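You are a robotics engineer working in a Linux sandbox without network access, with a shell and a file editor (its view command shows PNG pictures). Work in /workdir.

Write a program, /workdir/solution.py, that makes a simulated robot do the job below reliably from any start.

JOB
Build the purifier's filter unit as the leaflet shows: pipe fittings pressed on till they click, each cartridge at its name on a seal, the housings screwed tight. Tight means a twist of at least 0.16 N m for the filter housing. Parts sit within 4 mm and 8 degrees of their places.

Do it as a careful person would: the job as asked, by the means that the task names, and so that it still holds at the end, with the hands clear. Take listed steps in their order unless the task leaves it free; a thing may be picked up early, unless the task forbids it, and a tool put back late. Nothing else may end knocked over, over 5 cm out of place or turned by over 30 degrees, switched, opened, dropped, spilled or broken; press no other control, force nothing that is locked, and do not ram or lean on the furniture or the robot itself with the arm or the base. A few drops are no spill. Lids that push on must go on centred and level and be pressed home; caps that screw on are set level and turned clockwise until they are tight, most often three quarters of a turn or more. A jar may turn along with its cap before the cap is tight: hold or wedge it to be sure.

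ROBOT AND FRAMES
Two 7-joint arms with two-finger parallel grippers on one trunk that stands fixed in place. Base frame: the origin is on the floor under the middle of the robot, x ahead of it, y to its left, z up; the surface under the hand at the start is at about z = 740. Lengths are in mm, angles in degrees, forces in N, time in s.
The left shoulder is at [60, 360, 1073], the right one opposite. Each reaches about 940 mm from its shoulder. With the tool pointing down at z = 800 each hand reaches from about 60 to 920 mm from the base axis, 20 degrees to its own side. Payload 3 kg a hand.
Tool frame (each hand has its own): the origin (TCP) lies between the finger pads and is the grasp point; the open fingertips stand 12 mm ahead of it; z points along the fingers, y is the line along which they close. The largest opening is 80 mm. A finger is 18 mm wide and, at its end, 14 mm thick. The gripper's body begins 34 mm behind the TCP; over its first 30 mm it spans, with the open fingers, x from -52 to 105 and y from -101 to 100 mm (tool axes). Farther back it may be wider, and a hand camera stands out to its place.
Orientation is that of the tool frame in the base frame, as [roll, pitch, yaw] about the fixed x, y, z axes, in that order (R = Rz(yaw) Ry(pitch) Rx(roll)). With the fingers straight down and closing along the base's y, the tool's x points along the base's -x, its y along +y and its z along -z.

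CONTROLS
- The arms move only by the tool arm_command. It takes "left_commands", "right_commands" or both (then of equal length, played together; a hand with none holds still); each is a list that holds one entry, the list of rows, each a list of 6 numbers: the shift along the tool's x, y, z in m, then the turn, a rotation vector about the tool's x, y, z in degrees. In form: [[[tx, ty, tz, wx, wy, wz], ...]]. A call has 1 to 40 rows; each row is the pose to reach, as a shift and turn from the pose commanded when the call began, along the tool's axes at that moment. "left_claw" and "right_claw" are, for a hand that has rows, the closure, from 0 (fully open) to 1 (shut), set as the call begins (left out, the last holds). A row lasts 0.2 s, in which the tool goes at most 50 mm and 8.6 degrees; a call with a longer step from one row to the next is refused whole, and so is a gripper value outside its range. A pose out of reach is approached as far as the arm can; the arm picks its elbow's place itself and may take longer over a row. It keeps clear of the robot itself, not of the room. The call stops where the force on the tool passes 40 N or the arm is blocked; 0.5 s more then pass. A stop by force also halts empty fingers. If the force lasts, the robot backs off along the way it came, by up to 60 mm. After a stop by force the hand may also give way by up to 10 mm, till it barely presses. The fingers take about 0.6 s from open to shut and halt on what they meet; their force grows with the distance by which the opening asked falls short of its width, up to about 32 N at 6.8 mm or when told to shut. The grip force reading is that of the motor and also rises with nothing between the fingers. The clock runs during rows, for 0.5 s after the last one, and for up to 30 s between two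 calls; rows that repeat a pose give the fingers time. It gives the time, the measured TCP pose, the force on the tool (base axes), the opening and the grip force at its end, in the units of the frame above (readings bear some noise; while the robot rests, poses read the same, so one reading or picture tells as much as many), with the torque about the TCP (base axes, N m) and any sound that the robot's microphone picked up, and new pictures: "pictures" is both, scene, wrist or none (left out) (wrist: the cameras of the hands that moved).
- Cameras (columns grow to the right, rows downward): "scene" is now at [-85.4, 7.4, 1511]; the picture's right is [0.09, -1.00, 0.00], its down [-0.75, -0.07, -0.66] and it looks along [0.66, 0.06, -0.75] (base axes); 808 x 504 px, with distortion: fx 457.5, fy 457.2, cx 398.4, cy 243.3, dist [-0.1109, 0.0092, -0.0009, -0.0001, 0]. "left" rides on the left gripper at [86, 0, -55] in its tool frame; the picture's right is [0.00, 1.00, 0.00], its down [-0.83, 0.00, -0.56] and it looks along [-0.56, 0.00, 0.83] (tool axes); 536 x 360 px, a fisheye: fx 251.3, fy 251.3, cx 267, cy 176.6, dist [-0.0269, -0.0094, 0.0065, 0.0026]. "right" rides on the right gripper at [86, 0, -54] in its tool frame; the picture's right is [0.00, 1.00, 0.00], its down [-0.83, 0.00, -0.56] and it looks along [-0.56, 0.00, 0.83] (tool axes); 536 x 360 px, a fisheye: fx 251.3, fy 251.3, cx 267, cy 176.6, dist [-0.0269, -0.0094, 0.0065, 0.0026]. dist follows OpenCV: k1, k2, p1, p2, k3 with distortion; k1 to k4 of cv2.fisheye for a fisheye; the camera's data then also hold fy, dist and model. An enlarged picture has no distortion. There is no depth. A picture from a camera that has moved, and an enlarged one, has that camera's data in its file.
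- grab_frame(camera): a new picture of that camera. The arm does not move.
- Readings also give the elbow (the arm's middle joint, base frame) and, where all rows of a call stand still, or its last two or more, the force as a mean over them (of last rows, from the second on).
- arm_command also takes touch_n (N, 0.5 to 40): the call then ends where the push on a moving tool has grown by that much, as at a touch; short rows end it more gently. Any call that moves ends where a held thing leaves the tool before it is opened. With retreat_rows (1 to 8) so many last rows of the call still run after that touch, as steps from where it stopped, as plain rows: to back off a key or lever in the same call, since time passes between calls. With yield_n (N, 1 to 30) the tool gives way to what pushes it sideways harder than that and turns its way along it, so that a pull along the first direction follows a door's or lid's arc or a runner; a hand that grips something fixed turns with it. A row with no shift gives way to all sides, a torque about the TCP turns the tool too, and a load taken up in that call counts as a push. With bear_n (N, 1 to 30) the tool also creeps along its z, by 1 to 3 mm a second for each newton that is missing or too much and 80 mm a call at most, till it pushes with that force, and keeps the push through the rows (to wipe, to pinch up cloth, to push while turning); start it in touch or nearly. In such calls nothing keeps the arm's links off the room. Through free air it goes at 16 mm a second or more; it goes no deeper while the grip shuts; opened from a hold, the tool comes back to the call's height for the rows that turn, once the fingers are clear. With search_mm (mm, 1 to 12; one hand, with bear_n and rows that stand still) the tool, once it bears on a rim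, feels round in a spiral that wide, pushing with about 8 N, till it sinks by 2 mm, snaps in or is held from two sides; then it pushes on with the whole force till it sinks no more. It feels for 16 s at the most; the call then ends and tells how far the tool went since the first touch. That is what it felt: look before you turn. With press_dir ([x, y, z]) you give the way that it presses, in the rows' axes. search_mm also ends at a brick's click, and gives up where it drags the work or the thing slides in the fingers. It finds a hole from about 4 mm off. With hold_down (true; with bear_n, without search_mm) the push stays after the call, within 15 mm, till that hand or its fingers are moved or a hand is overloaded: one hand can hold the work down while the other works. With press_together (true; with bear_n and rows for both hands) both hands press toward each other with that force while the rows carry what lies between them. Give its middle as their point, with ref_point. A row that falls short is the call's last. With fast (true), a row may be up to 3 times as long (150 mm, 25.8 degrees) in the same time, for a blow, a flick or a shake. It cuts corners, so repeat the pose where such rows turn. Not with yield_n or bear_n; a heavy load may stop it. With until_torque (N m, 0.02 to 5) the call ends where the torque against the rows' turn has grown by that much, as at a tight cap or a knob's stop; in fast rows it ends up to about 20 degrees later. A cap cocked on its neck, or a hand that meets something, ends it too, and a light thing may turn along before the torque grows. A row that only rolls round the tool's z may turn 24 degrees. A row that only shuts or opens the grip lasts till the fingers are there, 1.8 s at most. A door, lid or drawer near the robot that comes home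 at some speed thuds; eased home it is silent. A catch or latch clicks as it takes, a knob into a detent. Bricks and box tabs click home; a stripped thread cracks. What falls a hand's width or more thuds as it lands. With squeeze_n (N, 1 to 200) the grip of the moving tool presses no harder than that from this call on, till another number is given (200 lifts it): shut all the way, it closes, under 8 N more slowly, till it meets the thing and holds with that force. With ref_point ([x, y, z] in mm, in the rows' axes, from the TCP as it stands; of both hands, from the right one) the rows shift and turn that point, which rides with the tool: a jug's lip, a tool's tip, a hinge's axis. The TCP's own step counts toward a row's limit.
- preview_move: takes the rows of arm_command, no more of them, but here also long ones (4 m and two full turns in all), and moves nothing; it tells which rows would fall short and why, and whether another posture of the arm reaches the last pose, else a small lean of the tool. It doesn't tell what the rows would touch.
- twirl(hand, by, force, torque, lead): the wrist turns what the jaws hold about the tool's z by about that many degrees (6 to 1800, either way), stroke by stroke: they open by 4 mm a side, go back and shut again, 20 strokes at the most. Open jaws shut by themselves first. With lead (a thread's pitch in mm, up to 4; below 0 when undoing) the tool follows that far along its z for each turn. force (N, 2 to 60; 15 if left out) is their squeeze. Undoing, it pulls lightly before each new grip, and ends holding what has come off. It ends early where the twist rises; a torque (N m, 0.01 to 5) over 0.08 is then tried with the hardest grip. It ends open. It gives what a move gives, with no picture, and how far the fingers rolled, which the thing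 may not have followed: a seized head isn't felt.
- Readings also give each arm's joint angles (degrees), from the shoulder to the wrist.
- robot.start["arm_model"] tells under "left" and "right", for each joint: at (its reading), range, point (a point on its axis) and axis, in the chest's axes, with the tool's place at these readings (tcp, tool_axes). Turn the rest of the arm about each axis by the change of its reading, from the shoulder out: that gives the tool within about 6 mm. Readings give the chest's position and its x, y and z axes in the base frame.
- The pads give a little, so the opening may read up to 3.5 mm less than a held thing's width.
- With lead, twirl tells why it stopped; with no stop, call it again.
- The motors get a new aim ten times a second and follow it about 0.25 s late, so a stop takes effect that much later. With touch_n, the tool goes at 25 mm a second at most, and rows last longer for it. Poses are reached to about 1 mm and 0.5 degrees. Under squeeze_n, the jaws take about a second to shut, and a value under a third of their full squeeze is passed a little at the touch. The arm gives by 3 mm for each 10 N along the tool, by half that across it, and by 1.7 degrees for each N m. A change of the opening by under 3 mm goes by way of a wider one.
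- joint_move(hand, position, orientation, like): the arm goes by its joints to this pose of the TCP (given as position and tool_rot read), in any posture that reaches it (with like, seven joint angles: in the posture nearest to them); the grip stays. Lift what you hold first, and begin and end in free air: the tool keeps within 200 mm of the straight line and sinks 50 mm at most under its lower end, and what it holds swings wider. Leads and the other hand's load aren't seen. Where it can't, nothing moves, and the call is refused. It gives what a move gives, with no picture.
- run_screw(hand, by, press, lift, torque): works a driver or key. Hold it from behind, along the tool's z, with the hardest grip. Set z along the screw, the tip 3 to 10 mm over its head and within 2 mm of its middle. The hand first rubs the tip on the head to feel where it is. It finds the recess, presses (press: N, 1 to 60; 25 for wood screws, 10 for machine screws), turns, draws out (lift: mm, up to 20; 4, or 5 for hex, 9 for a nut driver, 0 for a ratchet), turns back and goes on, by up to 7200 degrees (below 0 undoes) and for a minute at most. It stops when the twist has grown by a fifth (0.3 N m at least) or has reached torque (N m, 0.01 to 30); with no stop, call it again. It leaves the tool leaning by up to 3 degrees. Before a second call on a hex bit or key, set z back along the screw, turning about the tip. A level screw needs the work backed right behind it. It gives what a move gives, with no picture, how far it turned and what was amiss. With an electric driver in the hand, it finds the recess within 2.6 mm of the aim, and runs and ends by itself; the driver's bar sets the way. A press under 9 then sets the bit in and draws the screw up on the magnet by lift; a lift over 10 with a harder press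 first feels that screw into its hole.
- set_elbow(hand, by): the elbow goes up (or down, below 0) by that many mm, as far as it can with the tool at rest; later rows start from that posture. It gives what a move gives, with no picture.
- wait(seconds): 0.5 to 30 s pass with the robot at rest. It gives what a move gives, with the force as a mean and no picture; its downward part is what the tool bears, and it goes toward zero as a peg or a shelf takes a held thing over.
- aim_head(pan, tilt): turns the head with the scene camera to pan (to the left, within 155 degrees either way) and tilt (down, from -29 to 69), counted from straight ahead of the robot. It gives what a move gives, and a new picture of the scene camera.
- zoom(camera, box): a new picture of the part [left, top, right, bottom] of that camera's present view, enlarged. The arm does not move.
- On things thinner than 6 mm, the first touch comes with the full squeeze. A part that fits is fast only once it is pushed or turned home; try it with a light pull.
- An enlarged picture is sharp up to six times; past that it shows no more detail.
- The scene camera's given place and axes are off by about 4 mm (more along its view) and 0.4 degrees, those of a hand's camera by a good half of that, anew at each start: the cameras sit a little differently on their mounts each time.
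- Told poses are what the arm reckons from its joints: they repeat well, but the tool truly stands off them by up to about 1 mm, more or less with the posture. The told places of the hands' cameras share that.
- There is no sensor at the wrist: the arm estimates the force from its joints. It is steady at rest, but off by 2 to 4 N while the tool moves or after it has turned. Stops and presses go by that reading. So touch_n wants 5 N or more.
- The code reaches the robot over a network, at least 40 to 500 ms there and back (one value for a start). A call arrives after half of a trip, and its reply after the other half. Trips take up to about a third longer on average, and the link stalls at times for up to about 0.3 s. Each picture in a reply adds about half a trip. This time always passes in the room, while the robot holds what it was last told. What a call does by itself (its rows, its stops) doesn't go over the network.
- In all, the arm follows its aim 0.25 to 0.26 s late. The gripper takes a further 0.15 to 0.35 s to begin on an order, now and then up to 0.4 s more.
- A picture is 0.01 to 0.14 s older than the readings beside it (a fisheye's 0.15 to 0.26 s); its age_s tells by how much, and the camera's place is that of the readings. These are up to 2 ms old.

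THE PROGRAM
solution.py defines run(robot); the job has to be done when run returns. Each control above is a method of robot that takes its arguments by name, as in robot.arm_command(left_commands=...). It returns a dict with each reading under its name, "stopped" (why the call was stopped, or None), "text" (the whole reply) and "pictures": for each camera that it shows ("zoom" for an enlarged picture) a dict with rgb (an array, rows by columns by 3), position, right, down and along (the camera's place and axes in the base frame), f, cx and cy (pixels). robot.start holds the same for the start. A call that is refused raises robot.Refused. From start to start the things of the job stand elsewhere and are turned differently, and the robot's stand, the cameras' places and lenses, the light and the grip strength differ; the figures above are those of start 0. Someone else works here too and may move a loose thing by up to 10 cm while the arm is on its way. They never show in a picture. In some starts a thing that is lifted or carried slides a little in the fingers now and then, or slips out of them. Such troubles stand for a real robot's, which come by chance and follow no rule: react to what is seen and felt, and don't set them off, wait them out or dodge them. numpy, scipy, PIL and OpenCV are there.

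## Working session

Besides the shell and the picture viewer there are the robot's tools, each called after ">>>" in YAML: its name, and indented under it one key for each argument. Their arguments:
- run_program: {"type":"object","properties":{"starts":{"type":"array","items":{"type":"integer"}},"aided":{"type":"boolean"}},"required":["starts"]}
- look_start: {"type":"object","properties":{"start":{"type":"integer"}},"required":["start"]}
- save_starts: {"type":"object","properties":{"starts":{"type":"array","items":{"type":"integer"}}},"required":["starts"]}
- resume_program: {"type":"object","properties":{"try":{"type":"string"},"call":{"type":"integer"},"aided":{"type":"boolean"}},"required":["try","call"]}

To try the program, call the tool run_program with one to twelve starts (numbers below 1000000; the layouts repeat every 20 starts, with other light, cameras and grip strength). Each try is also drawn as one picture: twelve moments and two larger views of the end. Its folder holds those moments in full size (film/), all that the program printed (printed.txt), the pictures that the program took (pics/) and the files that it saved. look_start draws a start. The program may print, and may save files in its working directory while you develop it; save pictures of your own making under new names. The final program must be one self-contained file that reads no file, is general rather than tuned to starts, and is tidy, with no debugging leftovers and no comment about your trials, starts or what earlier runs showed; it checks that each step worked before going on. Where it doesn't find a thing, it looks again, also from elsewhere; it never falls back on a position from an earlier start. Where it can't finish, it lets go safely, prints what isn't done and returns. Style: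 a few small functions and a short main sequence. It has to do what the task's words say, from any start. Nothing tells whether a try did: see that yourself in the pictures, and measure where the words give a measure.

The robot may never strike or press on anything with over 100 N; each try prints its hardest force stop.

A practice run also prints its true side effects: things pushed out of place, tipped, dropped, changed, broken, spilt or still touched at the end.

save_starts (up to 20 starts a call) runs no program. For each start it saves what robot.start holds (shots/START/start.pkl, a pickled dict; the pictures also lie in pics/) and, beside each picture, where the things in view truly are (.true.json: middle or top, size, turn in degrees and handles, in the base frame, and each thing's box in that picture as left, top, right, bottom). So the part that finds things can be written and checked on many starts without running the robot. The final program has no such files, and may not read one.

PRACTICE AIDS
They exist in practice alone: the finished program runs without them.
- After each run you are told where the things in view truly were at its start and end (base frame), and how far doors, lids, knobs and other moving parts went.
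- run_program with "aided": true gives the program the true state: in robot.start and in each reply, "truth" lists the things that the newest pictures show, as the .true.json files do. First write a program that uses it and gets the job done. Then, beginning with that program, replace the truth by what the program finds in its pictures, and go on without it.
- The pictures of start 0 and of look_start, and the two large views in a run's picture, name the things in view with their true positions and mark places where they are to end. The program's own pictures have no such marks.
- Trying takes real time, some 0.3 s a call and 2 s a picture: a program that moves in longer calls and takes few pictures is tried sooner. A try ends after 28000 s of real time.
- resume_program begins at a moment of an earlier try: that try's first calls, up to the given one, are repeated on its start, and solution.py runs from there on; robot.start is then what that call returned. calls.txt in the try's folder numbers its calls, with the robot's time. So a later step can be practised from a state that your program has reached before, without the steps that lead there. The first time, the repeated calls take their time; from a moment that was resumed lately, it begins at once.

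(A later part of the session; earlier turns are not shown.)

>>> run_program:
  starts: [20,101,104,108]
  aided: true

```text
start 20: the program ran to its end; ended at 2368 s after 862 calls; force stops 1, the hardest at 40 N; side effects: none; picture: runs/015_start20/film.png
truly, at the start (base frame, mm): filter base middle [683.0, 13.0, 774.0], turned -90.0 degrees; rubber seal middle [479.0, 130.0, 745.0], turned -145.0 degrees; sediment cartridge middle [569.0, -233.0, 776.0], turned -21.0 degrees; rubber seal middle [568.0, -41.0, 745.0], turned 40.0 degrees; carbon cartridge middle [527.0, 293.0, 776.0], turned -108.0 degrees; rubber seal middle [557.0, 177.0, 745.0], turned -178.0 degrees; membrane cartridge middle [583.0, 84.0, 776.0], turned 85.0 degrees; rubber seal middle [405.0, -273.0, 745.0], turned 121.0 degrees; mineral cartridge middle [648.0, -281.0, 776.0], turned -151.0 degrees; filter housing middle [653.0, 265.0, 800.0], turned -149.0 degrees; filter housing middle [745.0, -219.0, 800.0], turned -83.0 degrees; filter housing middle [743.0, 238.0, 800.0], turned -101.0 degrees; filter housing middle [838.0, -296.0, 800.0], turned -135.0 degrees; link pipe middle [528.0, -103.0, 757.0], turned 5.0 degrees; link pipe middle [426.0, 12.0, 757.0], turned 24.0 degrees; link pipe middle [470.0, -103.0, 757.0], turned -95.0 degrees
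truly, at the end (base frame, mm): filter base middle [683.0, 13.0, 774.0], turned -90.0 degrees; rubber seal middle [707.0, 50.0, 785.0], turned 170.0 degrees; sediment cartridge middle [707.0, 124.0, 826.0], turned 24.0 degrees; rubber seal middle [707.0, -98.0, 785.0], turned 84.0 degrees; carbon cartridge middle [706.0, 50.0, 826.0], turned 91.0 degrees; rubber seal middle [707.0, 125.0, 785.0], turned 153.0 degrees; membrane cartridge middle [707.0, -23.0, 826.0], turned 85.0 degrees; rubber seal middle [707.0, -24.0, 785.0], turned 90.0 degrees; mineral cartridge middle [707.0, -97.0, 826.0], turned -135.0 degrees; filter housing middle [520.0, -109.0, 800.0], turned -179.0 degrees; filter housing middle [400.0, -168.0, 800.0], turned -128.0 degrees; filter housing middle [603.0, 388.0, 767.0], turned -68.0 degrees; filter housing middle [838.0, -296.0, 800.0], turned -135.0 degrees; link pipe middle [641.0, 13.0, 785.0], turned 90.0 degrees; link pipe middle [641.0, 87.0, 785.0], turned 90.0 degrees; link pipe middle [641.0, -61.0, 785.0], turned -89.0 degrees
175 setback: things stand otherwise than planned
206 setback: things stand otherwise than planned
427 setback: stopped in row 8 (left hand): the held thing left the tool; the commanded pose is now the measured one
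521 setback: stopped in row 7 (left hand): the held thing left the tool; the commanded pose is now the measured one
607 setback: not found: housing
671 setback: not found: housing
754 setback: not found: housing
852 setback: not found: housing

start 101: the program ran to its end; ended at 1407 s after 809 calls; force stops 0; side effects: none; picture: runs/015_start101/film.png
truly, at the start (base frame, mm): filter base middle [682.0, -6.0, 774.0], turned -89.0 degrees; rubber seal middle [538.0, 144.0, 745.0], turned -72.0 degrees; sediment cartridge middle [555.0, -159.0, 776.0], turned 134.0 degrees; rubber seal middle [437.0, -246.0, 745.0], turned 74.0 degrees; carbon cartridge middle [676.0, 294.0, 776.0], turned -136.0 degrees; rubber seal middle [357.0, 158.0, 745.0], turned 156.0 degrees; membrane cartridge middle [661.0, 208.0, 776.0], turned -52.0 degrees; rubber seal middle [602.0, -327.0, 745.0], turned -56.0 degrees; mineral cartridge middle [752.0, -299.0, 776.0], turned -157.0 degrees; filter housing middle [766.0, 196.0, 800.0], turned -101.0 degrees; filter housing middle [615.0, -252.0, 800.0], turned 131.0 degrees; filter housing middle [780.0, 300.0, 800.0], turned -169.0 degrees; filter housing middle [839.0, -330.0, 800.0], turned 79.0 degrees; link pipe middle [518.0, 89.0, 757.0], turned -142.0 degrees; link pipe middle [469.0, -109.0, 757.0], turned 68.0 degrees; link pipe middle [383.0, -127.0, 757.0], turned -63.0 degrees
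truly, at the end (base frame, mm): filter base middle [682.0, -7.0, 774.0], turned -89.0 degrees; rubber seal middle [706.0, 31.0, 785.0], turned -115.0 degrees; sediment cartridge middle [704.0, 104.0, 826.0], turned 150.0 degrees; rubber seal middle [704.0, 105.0, 785.0], turned 105.0 degrees; carbon cartridge middle [705.0, 31.0, 826.0], turned 165.0 degrees; rubber seal middle [707.0, -43.0, 785.0], turned 83.0 degrees; membrane cartridge middle [707.0, -43.0, 826.0], turned -95.0 degrees; rubber seal middle [709.0, -118.0, 785.0], turned -99.0 degrees; mineral cartridge middle [709.0, -117.0, 826.0], turned 144.0 degrees; filter housing middle [704.0, 105.0, 828.0], turned 73.0 degrees; filter housing middle [707.0, -43.0, 828.0], turned -22.0 degrees; filter housing middle [706.0, 31.0, 828.0], turned -8.0 degrees; filter housing middle [709.0, -117.0, 828.0], turned -81.0 degrees; link pipe middle [639.0, 66.0, 785.0], turned -88.0 degrees; link pipe middle [642.0, -82.0, 785.0], turned 92.0 degrees; link pipe middle [640.0, -8.0, 785.0], turned -89.0 degrees
135 setback: stopped in row 13 (right hand): the held thing left the tool; the commanded pose is now the measured one
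231 setback: the fingers missed the part
297 setback: stopped in row 15 (right hand): the held thing left the tool; the commanded pose is now the measured one

start 104: the program ran to its end; ended at 1681 s after 822 calls; force stops 0; side effects: none; picture: runs/015_start104/film.png
truly, at the start (base frame, mm): filter base middle [707.0, 143.0, 774.0], turned -90.0 degrees; rubber seal middle [559.0, 321.0, 745.0], turned 150.0 degrees; sediment cartridge middle [581.0, 2.0, 776.0], turned 168.0 degrees; rubber seal middle [423.0, -26.0, 745.0], turned 51.0 degrees; carbon cartridge middle [625.0, 360.0, 776.0], turned -116.0 degrees; rubber seal middle [474.0, 432.0, 745.0], turned 88.0 degrees; membrane cartridge middle [605.0, 253.0, 776.0], turned -107.0 degrees; rubber seal middle [487.0, -91.0, 745.0], turned -113.0 degrees; mineral cartridge middle [718.0, -169.0, 776.0], turned -66.0 degrees; filter housing middle [726.0, 387.0, 800.0], turned -94.0 degrees; filter housing middle [710.0, -69.0, 800.0], turned -118.0 degrees; filter housing middle [813.0, 398.0, 800.0], turned -162.0 degrees; filter housing middle [824.0, -16.0, 800.0], turned -124.0 degrees; link pipe middle [607.0, 171.0, 757.0], turned -76.0 degrees; link pipe middle [469.0, 105.0, 757.0], turned 33.0 degrees; link pipe middle [577.0, -97.0, 757.0], turned 67.0 degrees
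truly, at the end (base frame, mm): filter base middle [706.0, 142.0, 774.0], turned -91.0 degrees; rubber seal middle [731.0, 178.0, 785.0], turned 149.0 degrees; sediment cartridge middle [732.0, 253.0, 826.0], turned -173.0 degrees; rubber seal middle [729.0, 31.0, 785.0], turned 144.0 degrees; carbon cartridge middle [731.0, 179.0, 826.0], turned -120.0 degrees; rubber seal middle [731.0, 252.0, 785.0], turned -48.0 degrees; membrane cartridge middle [730.0, 105.0, 826.0], turned -152.0 degrees; rubber seal middle [730.0, 104.0, 785.0], turned 142.0 degrees; mineral cartridge middle [729.0, 31.0, 826.0], turned -63.0 degrees; filter housing middle [731.0, 179.0, 828.0], turned 77.0 degrees; filter housing middle [732.0, 253.0, 828.0], turned 23.0 degrees; filter housing middle [730.0, 105.0, 828.0], turned 100.0 degrees; filter housing middle [729.0, 31.0, 828.0], turned 106.0 degrees; link pipe middle [664.0, 68.0, 785.0], turned -91.0 degrees; link pipe middle [665.0, 216.0, 785.0], turned 90.0 degrees; link pipe middle [664.0, 142.0, 785.0], turned 89.0 degrees
206 setback: the way down is blocked
574 setback: stopped in row 10 (left hand): the held thing left the tool; the commanded pose is now the measured one

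start 108: the program ran to its end; ended at 1257 s after 684 calls; force stops 0; side effects: none; picture: runs/015_start108/film.png
truly, at the start (base frame, mm): filter base middle [747.0, 71.0, 774.0], turned -84.0 degrees; rubber seal middle [601.0, 183.0, 745.0], turned 88.0 degrees; sediment cartridge middle [600.0, 47.0, 776.0], turned -26.0 degrees; rubber seal middle [523.0, -42.0, 745.0], turned 167.0 degrees; carbon cartridge middle [615.0, 360.0, 776.0], turned -36.0 degrees; rubber seal middle [419.0, 295.0, 745.0], turned 15.0 degrees; membrane cartridge middle [653.0, 283.0, 776.0], turned -69.0 degrees; rubber seal middle [476.0, -124.0, 745.0], turned -156.0 degrees; mineral cartridge middle [663.0, -266.0, 776.0], turned 20.0 degrees; filter housing middle [766.0, 288.0, 800.0], turned -147.0 degrees; filter housing middle [777.0, -155.0, 800.0], turned -50.0 degrees; filter housing middle [929.0, 349.0, 800.0], turned 173.0 degrees; filter housing middle [806.0, -254.0, 800.0], turned -21.0 degrees; link pipe middle [497.0, 150.0, 757.0], turned 49.0 degrees; link pipe middle [516.0, 54.0, 757.0], turned 88.0 degrees; link pipe middle [566.0, -22.0, 757.0], turned -93.0 degrees
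truly, at the end (base frame, mm): filter base middle [714.0, 69.0, 774.0], turned -81.0 degrees; rubber seal middle [754.0, -38.0, 785.0], turned 127.0 degrees; sediment cartridge middle [722.0, 181.0, 826.0], turned 27.0 degrees; rubber seal middle [721.0, 182.0, 785.0], turned 175.0 degrees; carbon cartridge middle [733.0, 108.0, 826.0], turned -28.0 degrees; rubber seal middle [743.0, 36.0, 785.0], turned -36.0 degrees; membrane cartridge middle [744.0, 35.0, 826.0], turned -106.0 degrees; rubber seal middle [733.0, 109.0, 785.0], turned -147.0 degrees; mineral cartridge middle [755.0, -37.0, 826.0], turned 28.0 degrees; filter housing middle [721.0, 182.0, 828.0], turned 13.0 degrees; filter housing middle [743.0, 36.0, 828.0], turned 134.0 degrees; filter housing middle [732.0, 109.0, 828.0], turned -36.0 degrees; filter housing middle [754.0, -38.0, 828.0], turned 179.0 degrees; link pipe middle [662.0, 136.0, 785.0], turned 98.0 degrees; link pipe middle [684.0, -11.0, 785.0], turned 99.0 degrees; link pipe middle [673.0, 62.0, 785.0], turned -81.0 degrees
```

```bash
cd /workdir; awk -F'[][ ]' '$2>=400' runs/015_start20/dev.txt | cut -c1-220 | head -90
```

```text
[401 809s]   gripped gap 35.5 ('err', array([ 0.2, -1.6]))
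[404 815s]   load [ 0.49  0.19 61.62] tilt 0.1 sup 0.98 ('err', array([ 0. , -0.6,  1.5]), 'true tilt', 0)
[407 819s]   load [ 0.4   0.25 61.62] tilt 0.5 sup 0.95 ('err', array([ 0.4, -0.8,  1.8]), 'true tilt', 1)
[408 821s]   lined up [707.41 122.2  851.34] ('base err', array([ 0.4, -1.7, -0.3]), np.float64(-0.0))
[409 822s]   call {'touch_n': 6} [707.5, 122.7, 867.2] [0.0, 0.3, -0.7] 35.5 stopped in row 4 (left hand): the force on the tool changed by as much as w []
[410 824s]   pushed [-0.01  0.6   1.46] 
[414 829s]    seat sediment cartridge [-0.2  0.1  1.1] 0.96
[414 829s] fitted: sediment cartridge
[417 833s] PICK carbon cartridge left [530. 294.] -> [707.  49. 790.] grip 63/36 cost 12 tilt 0 yaw -75->-75
[425 848s]   gripped gap 35.5 ('err', array([ 1.5, -2.4]))
[427 853s]   call {} [590.3, 204.3, 876.4] [1.1, -0.7, -2.6] 0.0 stopped in row 8 (left hand): the held thing left the tool; the commanded p []
[427 853s] setback: stopped in row 8 (left hand): the held thing left the tool; the commanded pose is now the measured one
[432 861s] PICK carbon cartridge left [527. 288.] -> [705.  50. 789.] grip 63/36 cost 17 tilt 0 yaw 75->-75
[440 881s]   gripped gap 34.6 ('err', array([1.2, 2.1]))
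[444 890s]   load [ 1.33  0.08 62.59] tilt 1.0 sup 0.97 ('err', array([ 0.1, -0.7,  1.2]), 'true tilt', 0)
[447 894s]   load [ 1.35  0.14 62.47] tilt 0.2 sup 0.98 ('err', array([ 0.3, -0.8,  1.2]), 'true tilt', 1)
[448 895s]   lined up [707.16  48.29 852.67] ('base err', array([ 0.1, -1.2,  0.2]), np.float64(0.1))
[450 900s]   pushed [ 0.04 -0.29  0.83] 
[454 904s]    seat carbon cartridge [ 0.3 -0.2  1.1] 0.95
[454 904s] fitted: carbon cartridge
[459 915s] PICK membrane cartridge right [385. 121.] -> [707. -25. 790.] grip 63/36 cost 11 tilt -0 yaw -225->75
[468 935s]   gripped gap 35.1 ('err', array([-1. ,  0.9]))
[471 941s]   load [-0.15  0.06 63.4 ] tilt 0.2 sup 0.87 ('err', array([-0.2,  1.7,  0.1]), 'true tilt', 0)
[474 945s]   load [ 0.62  0.15 63.16] tilt 0.9 sup 0.98 ('err', array([-0.4,  0.9, -0.6]), 'true tilt', 0)
[475 946s]   lined up [706.34 -22.25 852.18] ('base err', array([-0.6,  1.8, -1. ]), np.float64(-0.0))
[476 949s]   call {'touch_n': 6} [706.8, -22.5, 853.4] [-1.0, 0.3, 1.9] 35.1 stopped in row 6 (right hand): the force on the tool changed by as much as  []
[477 951s]   pushed [0.36 0.05 1.02] 
[481 956s]    seat membrane cartridge [ 0.3 -0.2  1.3] 0.96
[481 956s] fitted: membrane cartridge
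[484 959s] PICK mineral cartridge right [ 644. -278.] -> [706. -96. 789.] grip 63/36 cost 6 tilt -0 yaw 45->60
[492 975s]   gripped gap 34.6 ('err', array([-0. ,  0.7]))
[495 980s]   load [ 0.49  0.22 63.03] tilt 1.0 sup 0.95 ('err', array([-0.4,  0.5,  0.1]), 'true tilt', 0)
[498 983s]   load [ 0.56  0.24 62.97] tilt 0.3 sup 0.98 ('err', array([ 0.1,  0.8, -0.1]), 'true tilt', 1)
[499 985s]   lined up [706.57 -96.96 852.74] ('base err', array([-0.1,  1.4, -0.2]), np.float64(-0.0))
[500 988s]   call {'touch_n': 6} [706.3, -96.8, 853.1] [-3.8, 2.1, -0.7] 34.6 stopped in row 6 (right hand): the force on the tool changed by as much as  []
[501 990s]   pushed [0.03 0.36 0.26] 
[505 995s]    seat mineral cartridge [0.2 0.3 0.6] 0.95
[505 995s] fitted: mineral cartridge
[510 1006s] PICK housing left [738. 233.] -> [707. 125. 768.] grip 118/33 cost 6 tilt 0 yaw -60->-60
[519 1022s]   gripped gap 33.3 ('err', array([ 1.6, -1.5]))
[521 1026s]   call {} [728.2, 187.2, 1000.2] [-0.2, -2.4, -0.1] 0.0 stopped in row 7 (left hand): the held thing left the tool; the commanded p []
[521 1026s] setback: stopped in row 7 (left hand): the held thing left the tool; the commanded pose is now the measured one
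[558 1166s]   level 1 0.48
[558 1166s]   GUESS housing 0.22 [740. 383. 792.] lean 89 ('err', array([136.7,  -4.7,  25.2]), 90)
[565 1190s]   level 1 0.4
[565 1190s]   GUESS housing 0.02 [649. -71. 791.] lean 130 ('err', array([129.1,  38.3,  -8.8]), 0)
[571 1210s]   level 1 0.4
[571 1210s]   GUESS housing 0.18 [848. 273. 869.] lean 124 ('err', array([ 244.9, -115.4,  101.6]), 90)
[578 1236s]   level 1 0.39
[578 1236s]   GUESS housing 0.17 [677. 360. 781.] lean 117 ('err', array([ 73.5, -28.3,  14. ]), 90)
[586 1261s]   level 1 0.38
[586 1261s]   GUESS housing 0.1 [649.  91. 776.] lean 104 ('err', array([128.8, 200.3, -24. ]), 0)
[593 1290s]   level 1 0.36
[593 1290s]   GUESS housing 0.06 [648.  93. 778.] lean 82 ('err', array([127.7, 202.1, -22.2]), 0)
[600 1317s]   level 1 0.35
[600 1317s]   GUESS housing 0.28 [842. 174. 771.] lean 90 ('err', array([ 238.9, -214.2,    3.8]), 90)
[607 1342s]   level 1 0.33
[607 1342s]   GUESS housing 0.22 [1039. -206.  769.] lean 92 ('err', array([201.1,  89.8, -31.1]), 0)
[607 1342s] setback: not found: housing
[641 1491s]   level 1 0.48
[641 1491s]   GUESS housing 0.2 [744. 383. 792.] lean 90 ('err', array([140.5,  -4.7,  25.5]), 90)
[649 1519s]   level 1 0.42
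[649 1519s]   GUESS housing 0.03 [647. -77. 776.] lean 105 ('err', array([126.7,  32. , -24.2]), 0)
[656 1549s]   level 1 0.37
[656 1549s]   GUESS housing 0.09 [642.  34. 778.] lean 109 ('err', array([122.2, 142.9, -21.6]), 0)
[664 1580s]   level 1 0.36
[664 1580s]   GUESS housing 0.12 [648.  91. 776.] lean 105 ('err', array([127.9, 199.8, -24.4]), 0)
[671 1607s]   level 1 0.35
[671 1607s]   GUESS housing 0.3 [836. 172. 771.] lean 93 ('err', array([ 233.5, -215.9,    3.8]), 90)
[671 1607s] setback: not found: housing
[709 1753s]   level 1 0.44
[709 1753s]   GUESS housing 0.21 [762. 384. 792.] lean 90 ('err', array([159.3,  -4.3,  24.8]), 90)
[717 1779s]   level 1 0.4
[717 1779s]   GUESS housing 0.03 [649. -74. 780.] lean 110 ('err', array([129.2,  34.6, -19.6]), 0)
[723 1805s]   level 1 0.39
[723 1805s]   GUESS housing 0.07 [644.  34. 778.] lean 111 ('err', array([123.9, 142.8, -22. ]), 0)
[731 1840s]   level 1 0.39
[731 1840s]   GUESS housing 0.27 [630. 366. 769.] lean 89 ('err', array([ 27.4, -22.3,   2.3]), 90)
[739 1869s]   level 1 0.37
[739 1869s]   GUESS housing 0.08 [648.  93. 775.] lean 81 ('err', array([128.4, 202.5, -24.6]), 0)
[746 1896s]   level 1 0.35
[746 1896s]   GUESS housing 0.3 [842. 174. 772.] lean 91 ('err', array([ 238.6, -213.6,    5.1]), 90)
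[754 1926s]   level 1 0.31
[754 1926s]   GUESS housing -0.01 [689.  92. 817.] lean 115 ('err', array([169.1, 200.9,  16.7]), 0)
[754 1926s] setback: not found: housing
[799 2114s]   level 1 0.72
[799 2114s]   GUESS housing 0.29 [844.  41. 766.] lean 91 ('err', array([  6.4, 337.4, -33.6]), 0)
[805 2136s]   level 1 0.49
[805 2136s]   GUESS housing 0.12 [646. -59. 777.] lean 94 ('err', array([126.5,  49.6, -22.5]), 0)
[813 2170s]   level 1 0.43
```

View /workdir/runs/015_start20/film.png

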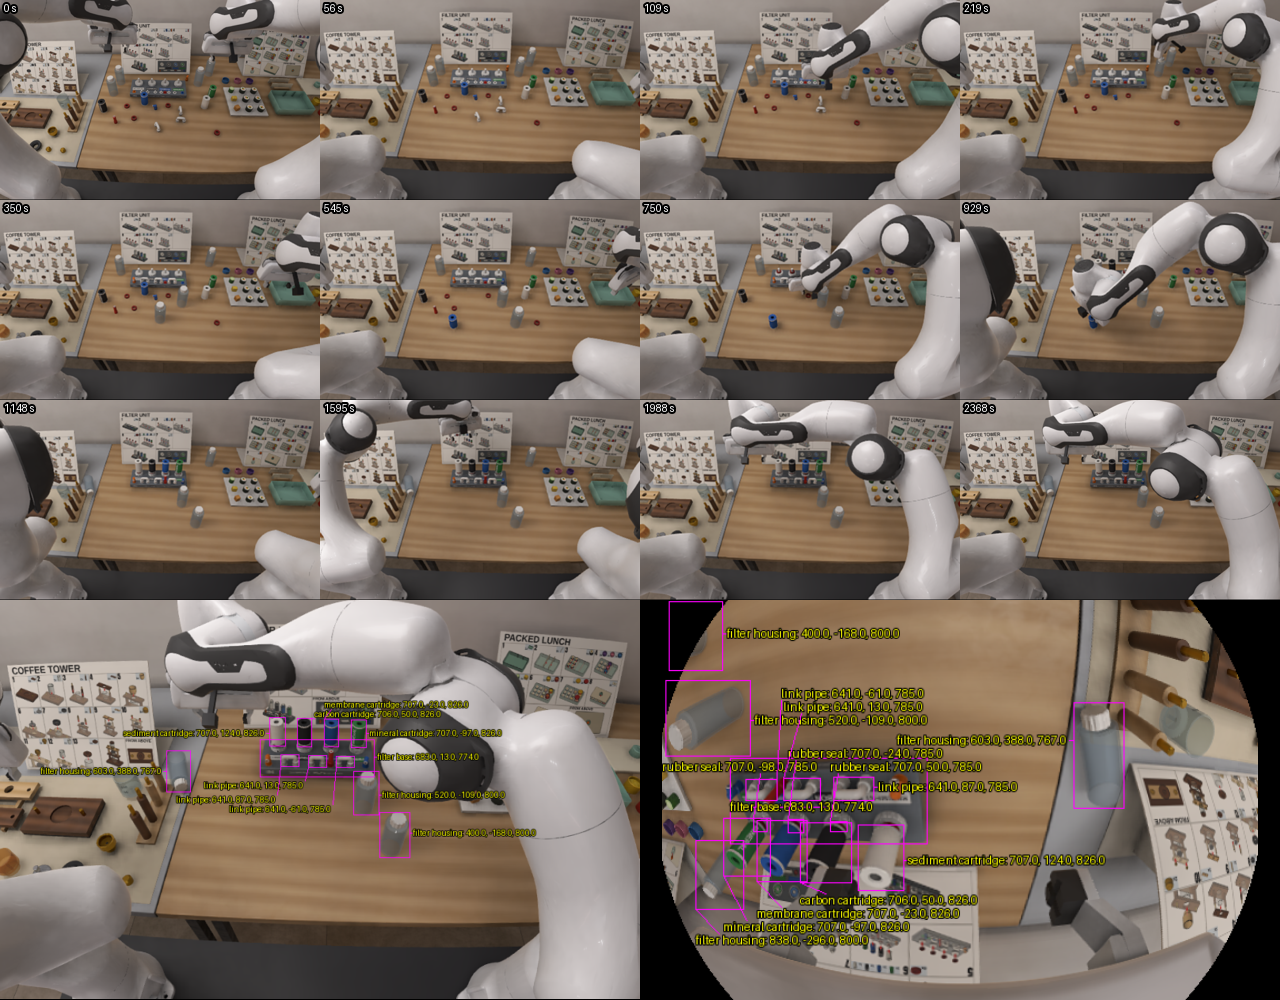

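```bash
cd /workdir && cat dev/p2_vision.py dev/p3_finding.py
```

```text
# ---------------------------------------------------------------- pictures

WOOD = np.array([0.60, 0.445, 0.30], np.float32)


class View:
    """An undistorted picture with its camera's pose."""

    def __init__(self, rgb, pose, focal, centre):
        self.rgb, self.pose, self.focal, self.centre = rgb, pose, focal, np.array(centre, float)
        self.eye = pose[:3, 3]

    def placed(self, pose):
        return View(self.rgb, pose, self.focal, self.centre)

    def shrunk(self, factor):
        rgb = cv2.resize(self.rgb, None, fx=factor, fy=factor, interpolation=cv2.INTER_AREA)
        return View(rgb, self.pose, self.focal * factor, (self.centre + 0.5) * factor - 0.5)

    def project(self, points):
        local = (points - self.eye) @ self.pose[:3, :3]
        return self.centre + self.focal * local[..., :2] / np.maximum(local[..., 2:], 1.0)

    def scale(self, point):
        """Pixels to the mm at this point."""
        return self.focal / max((point - self.eye) @ self.pose[:3, 2], 20.0)

    def holds(self, pixels, margin=2):
        return np.all((pixels >= margin) & (pixels < np.array(self.rgb.shape[1::-1]) - margin), -1)

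    def shows(self, colour, points):
        """How much the picture has this colour at each point of a 2-D array of points."""
        return sample(self.colours[colour], self.project(points))

    @cached_property
    def colours(self):
        """For each colour of the kit, how much each pixel looks like it, from 0 to 1."""
        def above(values, limit, width):
            return np.clip((values - limit) / width + 0.5, 0, 1)

        red, green, blue = cv2.split(np.log(cv2.GaussianBlur(self.rgb, (0, 0), 0.8) + 0.02))
        warm, cool, light = red - green, blue - green, (red + green + blue) / 3
        plain = above(0.44, warm - cool, 0.16) * above(warm, -0.25, 0.1) * above(0.25, cool, 0.1)
        return {
            'red': above(warm, 0.6, 0.2) * above(cool + 0.6 * warm, -0.05, 0.2),
            'orange': above(warm, 0.52, 0.15) * above(-0.05, cool + 0.6 * warm, 0.2),
            'blue': above(cool, 0.25, 0.15) * above(-0.15, warm, 0.15),
            'green': above(-0.25, warm, 0.15) * above(-0.15, cool, 0.15),
            'black': above(-1.65, light, 0.3) * above(0.3, abs(warm), 0.15) * above(0.4, abs(cool), 0.15),
            'white': plain * above(light, -1.45, 0.3),
            'wood': above(0.14, abs(warm - 0.29), 0.08) * above(0.18, abs(cool + 0.38), 0.08),
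        }

    @cached_property
    def tones(self):
        """Brightness and two tints, weighted so that shadows count for little."""
        weights = np.float32([[0.35, 1.5, -0.5], [0.35, 0, 1.0], [0.35, -1.5, -0.5]])
        return np.log(self.rgb + 0.1) @ weights

    @cached_property
    def edges(self):
        """Doubled-angle direction of the colour edges, of length 1 where they are strong."""
        tones = cv2.GaussianBlur(self.tones, (0, 0), 0.9)
        dx, dy = (cv2.Sobel(tones, -1, *order, scale=1 / 8) for order in ((1, 0), (0, 1)))
        xx, yy, xy = (cv2.GaussianBlur((a * b).sum(2), (0, 0), 0.7)
                      for a, b in ((dx, dx), (dy, dy), (dx, dy)))
        return np.dstack([xx - yy, 2 * xy]) / (xx + yy + 0.035 ** 2)[..., None]


def camera_pose(picture):
    pose = shift(*picture['position'])
    axes = np.c_[picture['right'], picture['down'], picture['along']]
    pose[:3, :3] = Rotation.from_matrix(axes).as_matrix()
    return pose


class Camera:
    """Takes enlarged pictures; its first one sets the colour balance by the wooden table top."""

    def __init__(self, robot, name):
        self.robot, self.name, self.lens = robot, name, robot.start['pictures'][name]
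        self.gain = None

    def take(self, box):
        size = self.lens['rgb'].shape[1::-1]
        box = [int(edge) for edge in np.clip(box, 0, size * 2)]
        picture = self.robot.zoom(camera=self.name, box=box)['pictures']['zoom']
        rgb = picture['rgb'].astype(np.float32) / 255
        if self.gain is None:
            hue, saturation, value = cv2.split(cv2.cvtColor(cv2.blur(rgb, (5, 5)), cv2.COLOR_RGB2HSV))
            wood = (abs(hue - 31) < 13) & (abs(saturation - 0.5) < 0.19) & (value > 0.15)
            self.gain = WOOD / np.median(rgb[wood], 0) if wood.any() else np.float32(1)
        return View(rgb * self.gain, camera_pose(picture), picture['f'], (picture['cx'], picture['cy']))


def sample(image, pixels):
    """Values of an image at a 2-D array of pixel positions; zero outside."""
    pieces = np.array_split(pixels.astype(np.float32), len(pixels) // 30000 + 1)
    return np.concatenate([cv2.remap(image, piece, None, cv2.INTER_LINEAR) for piece in pieces])


def unhidden(view, points, screens):
    """Which points are in the picture and not behind any of the (shape, pose) screens."""
    keep = view.holds(view.project(points))
    for shape, pose in screens:
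        back = inverse(pose)
        keep[keep] = ~shape.hides(apply(back, view.eye), apply(back, points[keep]))
    return keep


# ---------------------------------------------------------------- fitting outlines

def along_loop(points, pixels, step):
    """Evenly spaced points on a closed curve, with the curve's normals in the picture."""
    sides = np.roll(pixels, -1, 0) - pixels
    lengths = np.hypot(*sides.T) + 1e-9
    ends = np.cumsum(lengths)
    at = np.arange(step / 2, min(ends[-1], 3000 * step), step)
    side = np.searchsorted(ends, at)
    share = 1 - (ends[side] - at) / lengths[side]
    spots = points[side] + share[:, None] * (np.roll(points, -1, 0) - points)[side]
    return spots, (sides / lengths[:, None])[side] @ [[0, -1], [1, 0]]


def outline(view, shape, pose, step=1.5, screens=()):
    """Points on the shape's visible edges (in the view's frame) and their picture normals."""
    step = max(step * view.scale(apply(pose, shape.centre)), 1.5)
    hulls, loops = [], []
    for solid in shape.solids:
        points = apply(pose, solid)
        pixels = view.project(points)
        order = cv2.convexHull(pixels.astype(np.float32), returnPoints=False).ravel()
        hulls.append(pixels[order])
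        loops.append(along_loop(points[order], pixels[order], step))
    rim = sum(len(spots) for spots, _ in loops)
    for mark in (apply(pose, mark) for mark in shape.marks):
        if np.cross(mark[1] - mark[0], mark[2] - mark[1]) @ (view.eye - mark[0]) > 0:
            loops.append(along_loop(mark, view.project(mark), step))
    points, normals = (np.vstack(column) for column in zip(*loops))
    keep = unhidden(view, points, screens)
    keep[rim:] &= unhidden(view, points[rim:], [(shape, pose)])
    just_outside = view.project(points[:rim]) + 0.05 * step * normals[:rim]
    for hull in hulls:
        outward = (np.roll(hull, -1, 0) - hull) @ [[0, -1], [1, 0]]
        keep[:rim] &= (just_outside @ outward.T - (hull * outward).sum(1)).max(1) > 0
    return points[keep], normals[keep]


def find_edges(view, pixels, normals, reach):
    """Distance to the best edge along each normal, and that edge's strength."""
    blur = max(0.7, reach / 12)
    offsets = np.arange(-reach - 3 * blur, reach + 3 * blur + 0.01, blur / 2)
    lines = pixels[:, None] + offsets[:, None] * normals[:, None]
    beside = (normals @ [[0, -1], [1, 0]])[:, None] * blur
    colours = sum(sample(view.tones, lines + k * beside) for k in (-1.5, 0, 1.5)) / 3
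    colours = cv2.GaussianBlur(colours, (13, 1), 2)
    slope = np.linalg.norm(np.gradient(colours, axis=1), axis=2) * 5
    slope *= view.holds(lines, 3 * blur)
    peaks = (slope >= np.roll(slope, 1, 1)) & (slope > np.roll(slope, -1, 1))
    merit = np.sqrt(slope) * peaks * (abs(offsets) <= reach) * np.exp(-(offsets / reach) ** 2)
    best, rows = np.clip(merit.argmax(1), 1, len(offsets) - 2), np.arange(len(pixels))
    before, peak, after = (slope[rows, best + k] for k in (-1, 0, 1))
    fine = np.clip(0.5 * (before - after) / np.minimum(before + after - 2 * peak, -1e-9), -1, 1)
    return offsets[best] + fine * blur / 2, peak * (merit.max(1) > 0)


def fit(sights, pose, spread, reach=4.0, pivot=None, screens=()):
    """Refines a pose on the edges in (view, shape) pairs.

    The spread says how far the pose may be off: along the frame's axes, then about them through
    the pivot. Returns the pose and the share of the visible outline that lies on edges.
    """
    spread = np.maximum(np.r_[spread[:3], np.radians(spread[3:])], 1e-5)
    pivot = pose[:3, 3] if pivot is None else pivot
    start, change, support = pose, np.zeros(6), 0.0
    for stage in (1, 0.6, 0.35, 0.2, 0.12):
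        rows, gaps, strengths, slack = [], [], [], []
        for view, shape in sights:
            points, normals = outline(view, shape, pose, shape.radius ** 0.5 / 5, screens)
            if len(points) < 12:
                return start, 0.0
            scale, pixels = view.scale(points.mean(0)), view.project(points)
            width = max(reach * stage * scale, 2.5, 0.8 * scale)
            gap, strength = find_edges(view, pixels, normals, width)
            pull = np.stack([((view.project(points + 0.1 * axis) - pixels) * normals).sum(1) * 10
                             for axis in np.eye(3)], 1)
            rows.append(np.c_[pull, np.cross(points - pivot, pull)] / scale)
            gaps.append(gap / scale)
            strengths.append(strength)
            slack.append(np.full(len(gap), width / scale / 3))
        rows, gaps, strengths, slack = map(np.concatenate, (rows, gaps, strengths, slack))
        trust, step = np.clip(strengths / 0.12, 0, 1) ** 2, np.zeros(6)
        for _ in range(5):
            weight = trust / (1 + ((gaps - rows @ step) / slack) ** 2) ** 2 / (2 * slack) ** 2
            step = np.linalg.solve((rows.T * weight) @ rows + np.diag(spread ** -2),
                                   rows.T @ (weight * gaps) - change / spread ** 2)
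        change += step
        pose = shift(*(pivot + change[:3])) @ turn(*np.degrees(change[3:])) @ shift(*-pivot) @ start
        support = np.mean((abs(gaps - rows @ step) < 1.6 * slack) & (strengths > 0.05))
    return pose, support


def mount_error(view, gap):
    """How far a hand's camera stands from its told place, judged by the open fingers' pads.

    The view is in the tool frame. Each pad's dark side is matched in the plane where it lies.
    """
    fine, corners = 0.1, []
    z, y = np.meshgrid(np.arange(-22, 24, fine), np.arange(-20, 20, fine), indexing='ij')
    pad = np.zeros((280, 180), np.float32)
    cv2.fillPoly(pad, [np.array([(0, 250), (120, 250), (120, 100), (108, 100), (0, 5)])], 1)
    template = cv2.GaussianBlur(pad, (0, 0), 8) - pad
    template[:30] = template[:, :50] = 0
    for side in (-1, 1):
        plane = np.dstack([np.full_like(z, PAD_CORNER[0]), side * (y + gap / 2 + PAD_CORNER[1]), z])
        light = np.log(sample(view.rgb, view.project(plane)).mean(2) + 0.03)
        light = np.minimum(light, np.percentile(light[130:330, 60:260], 10) + 0.8)
        row, column = cv2.minMaxLoc(cv2.matchTemplate(light, template, cv2.TM_CCORR))[3][::-1]
        corners.append(plane[row + 100, column + 120])
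    size = (gap + 2 * PAD_CORNER[1]) / (corners[1][1] - corners[0][1])
    return PAD_CORNER * [1, 0, 1] - view.eye - size * (np.mean(corners, 0) - view.eye)


# ---------------------------------------------------------------- finding things

ON_TABLE = [6, 6, 0, 0, 0, 8]


def table_grid(middle, half, spacing):
    steps = np.arange(-half, half + 0.1, spacing)
    return block(middle[0] + steps, middle[1] + steps, [TABLE])


def coarse(view, point, scale=0.8):
    """The view shrunk to no more than so many pixels a mm."""
    return view.shrunk(min(1.0, scale / view.scale(point)))


def doubled(normals):
    """Directions with their angles doubled, so that opposite ones agree."""
    return np.c_[normals[:, 0] ** 2 - normals[:, 1] ** 2, 2 * normals.prod(1)]


def likeness(view, shape, colour, pose, offsets=np.zeros((1, 3)), screens=()):
    """How well the picture shows the shape at the pose moved by each offset, from 0 to 1."""
    points, normals = outline(view, shape, pose, shape.radius / 12, screens)
    core = apply(pose, shape.core)
    core = core[unhidden(view, core, screens)]
    if len(points) < 8 or len(core) < 8:
        return np.zeros(len(offsets))
    edges = (sample(view.edges, view.project(points + offsets[:, None])) * doubled(normals)).sum(2).mean(1)
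    return edges * np.minimum(view.shows(colour, core + offsets[:, None]).mean(1) / 0.7, 1)


def in_sight(view, shape, pose, screens):
    return unhidden(view, apply(pose, shape.core), screens).mean()


def guess_base(view):
    """The poses at which the picture best shows the base's coloured labels and rings."""
    marks = [(colour, block(x + np.linspace(-28, 28, 7), LABEL_ROW + np.array([-7, 0, 7]), [DECK]))
             for colour, x in (('blue', POSTS[2]), ('green', POSTS[3]))]
    marks += [(colour, ring(6, DECK, x, PIN_ROW, 8))
              for colour, x in (('orange', -132), ('red', 37), ('blue', 132))]
    spots, tries = table_grid((650, 0), 550, 4), []
    for colour, label in marks[:2]:
        seeds = spots[view.shows(colour, spots[:, None] + [0, 0, DECK])[:, 0] > 0.4]
        for yaw in range(0, 360, 3) if len(seeds) else ():
            frame = turn(z=yaw) @ shift(*-label.mean(0)[:2])
            score = sum(np.minimum(view.shows(c, apply(frame, p) + seeds[:, None]).mean(1), 0.6)
                        for c, p in marks)
            tries.append((score.max(), shift(*seeds[score.argmax()]) @ frame))
    return [pose for _, pose in sorted(tries, key=lambda entry: -entry[0])[:6]]


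def best_shift(view, shape, colour, pose, half, screens=()):
    """The pose moved over the table by up to so far, to where the picture best shows the shape."""
    offsets = table_grid((0, 0), half, 2) * [1, 1, 0]
    score = likeness(coarse(view, pose[:3, 3]), shape, colour, pose, offsets, screens)
    return shift(*offsets[score.argmax()]) @ pose


def find_leaflet(view, base):
    """The leaflet that stands behind the base."""
    view, offsets = coarse(view, base[:3, 3], 0.4), table_grid((0, 0), 130, 4) * [1, 1, 0]
    tries = []
    for yaw in range(-30, 31, 2):
        pose = shift(*base[:3, 3]) @ turn(z=yaw) @ shift(170)
        score = likeness(view, LEAFLET, 'white', pose, offsets)
        tries.append((score.max(), shift(*offsets[score.argmax()]) @ pose))
    pose = max(tries, key=lambda entry: entry[0])[1]
    return fit([(view, LEAFLET)], pose, ON_TABLE, 8)[0]


def scan(views, kind, attitudes, spots, screens=(), detail=0.8):
    """For each spot, the likeness and the pose of the attitude that suits the pictures best."""
    scores, poses = np.zeros(len(spots)), np.zeros((len(spots), 4, 4))
    if len(spots):
        views = [coarse(view, spots.mean(0), detail) for view in views]
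        tiles = np.unique((spots - spots.min(0)) // [60, 60, 200], axis=0, return_inverse=True)[1].ravel()
    for tile, attitude in product(set(tiles), attitudes) if len(spots) else ():
        inside = np.flatnonzero(tiles == tile)
        middle = spots[inside].mean(0)
        score = np.mean([likeness(view, kind.shape, kind.colour, shift(*middle) @ attitude,
                                  spots[inside] - middle, screens) for view in views], 0)
        better = inside[score > scores[inside]]
        scores[inside], poses[better] = np.maximum(score, scores[inside]), attitude
    poses[:, :3, 3] += spots
    return scores, poses


def peaks(scores, poses, spots, count, spacing=16):
    """The poses with the best scores, one for each neighbourhood."""
    found, scores = [], scores.copy()
    while len(found) < count and scores.max(initial=0) > 0.2:
        found.append(poses[scores.argmax()])
        scores[np.linalg.norm(spots - spots[scores.argmax()], axis=1) < spacing] = 0
    return found


def refine(views, kind, pose, screens, spread=None, reach=3.0):
    """Fits a part near this pose, keeping its height and lean unless a spread is given.

    Returns its likeness and its pose.
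    """
    shape, spread = kind.shape, spread or [4, 4, 0, 0, 0, 12 if kind.period or pose[2, 2] < 0.9 else 0]
    pose = fit([(view, shape) for view in views], pose, spread, reach, apply(pose, shape.centre), screens)[0]
    scores = [likeness(coarse(view, pose[:3, 3]), shape, kind.colour, pose, screens=screens)[0]
              * min(1.0, in_sight(view, shape, pose, screens) / 0.5) for view in views]
    return np.mean(scores), pose


def find_standing(view, kind, spots, screens, count):
    """The best (likeness, pose) pairs for parts of a kind standing at any of the table's spots."""
    shape, small = kind.shape, coarse(view, spots.mean(0))
    probes = [apply(turn(z=yaw), shape.core[:20]) for yaw in range(0, kind.period or 1, 45)]
    spots = spots[np.any([small.shows(kind.colour, spots[:, None] + p).mean(1) > 0.4 for p in probes], 0)]
    if len(spots):
        foot = ring(np.hypot(*shape.corners[:, :2].T).max() + 8, count=12)
        spots = spots[small.shows('wood', spots[:, None] + foot).mean(1) > 0.15]
        spots = spots[unhidden(small, spots + [0, 0, shape.top], screens)]
    attitudes = [turn(z=yaw) for yaw in range(0, kind.period or 1, 15)]
    return [refine([view], kind, pose, screens)
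            for pose in peaks(*scan([view], kind, attitudes, spots), spots, count)]


def coloured(views, kind, spots):
    """Those of the spots that have enough of the kind's colour around them in the pictures."""
    probes = np.random.default_rng(0).normal(0, kind.shape.radius / 5, (24, 3))
    shares = [view.shows(kind.colour, spots[:, None] + probes).mean(1) for view in views]
    return spots[np.median(shares, 0) > 0.2]


def novelty(view, shape, pose, things):
    """The share of the shape's outline that the outlines of these things do not account for."""
    def strokes(thing):
        points, normals = outline(view, *thing)
        return np.c_[view.project(points) / view.scale(pose[:3, 3]), 2 * doubled(normals)]

    gaps = cKDTree(np.vstack([strokes(thing) for thing in things])).query(strokes((shape, pose)))[0]
    return np.mean(gaps > 2.2) if len(gaps) else 0.0


def guess_fallen(view, kind, spots, screens):
    """The best (likeness, pose) pairs for a part that rests in any way on one of the spots."""
    shape, up = kind.shape, np.array([0, 0, kind.shape.high[1]])
    spots = coloured([view], kind, spots[view.holds(view.project(spots))] + up)
    spots = spots[unhidden(view, spots + up, screens)] - up
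    attitudes = [resting(shape, turn(z=yaw) @ turn(x=lean))
                 for lean in (0, 93, 180) + (-93,) * (kind.period == 360)
                 for yaw in range(0, 360 if lean % 180 else kind.period or 1, 12)]
    fits = [refine([view], kind, pose, screens, [5, 5, 5, 8, 8, 10], 2 + shape.radius / 15)
            for pose in peaks(*scan([view], kind, attitudes, spots, detail=22 / shape.radius), spots, 12)]
    return [(score * novelty(view, shape, pose, screens), pose) for score, pose in fits]


def find_fallen(views, kind, spots, guess, screens):
    """The likeness and pose of a part in any attitude, with its middle near one of the spots."""
    shape, spots = kind.shape, coloured(views, kind, spots)
    attitudes = [turn(z=yaw) @ turn(x=lean) @ turn(z=spin - yaw) @ shift(*-shape.centre)
                 for lean in range(0, 181, 18)
                 for yaw in np.linspace(0, 360, 1 + round(19 * np.sin(np.radians(lean))), endpoint=False)
                 for spin in range(0, kind.period or 1, 30)]
    seeds = peaks(*scan(views, kind, attitudes, spots, screens, 16 / shape.radius), spots, 8, 3)
    best = (0.0, guess)
    for pose in seeds + [guess] + [seed @ shift(z=shape.top) @ turn(x=180) for seed in seeds[:3]]:
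        for reach, rise in ((shape.radius / 5, 6), (shape.radius / 8, 6), (3, 0), (3, 0)):
            pose = shift(z=max(0, TABLE - lowest(shape, pose))) @ pose
            score, pose = refine(views, kind, pose, screens, [6, 6, rise, 15, 15, 15], reach)
        score *= np.mean([novelty(view, shape, pose, screens) for view in views])
        best = max(best, (score, pose), key=lambda entry: entry[0])
    return best
```

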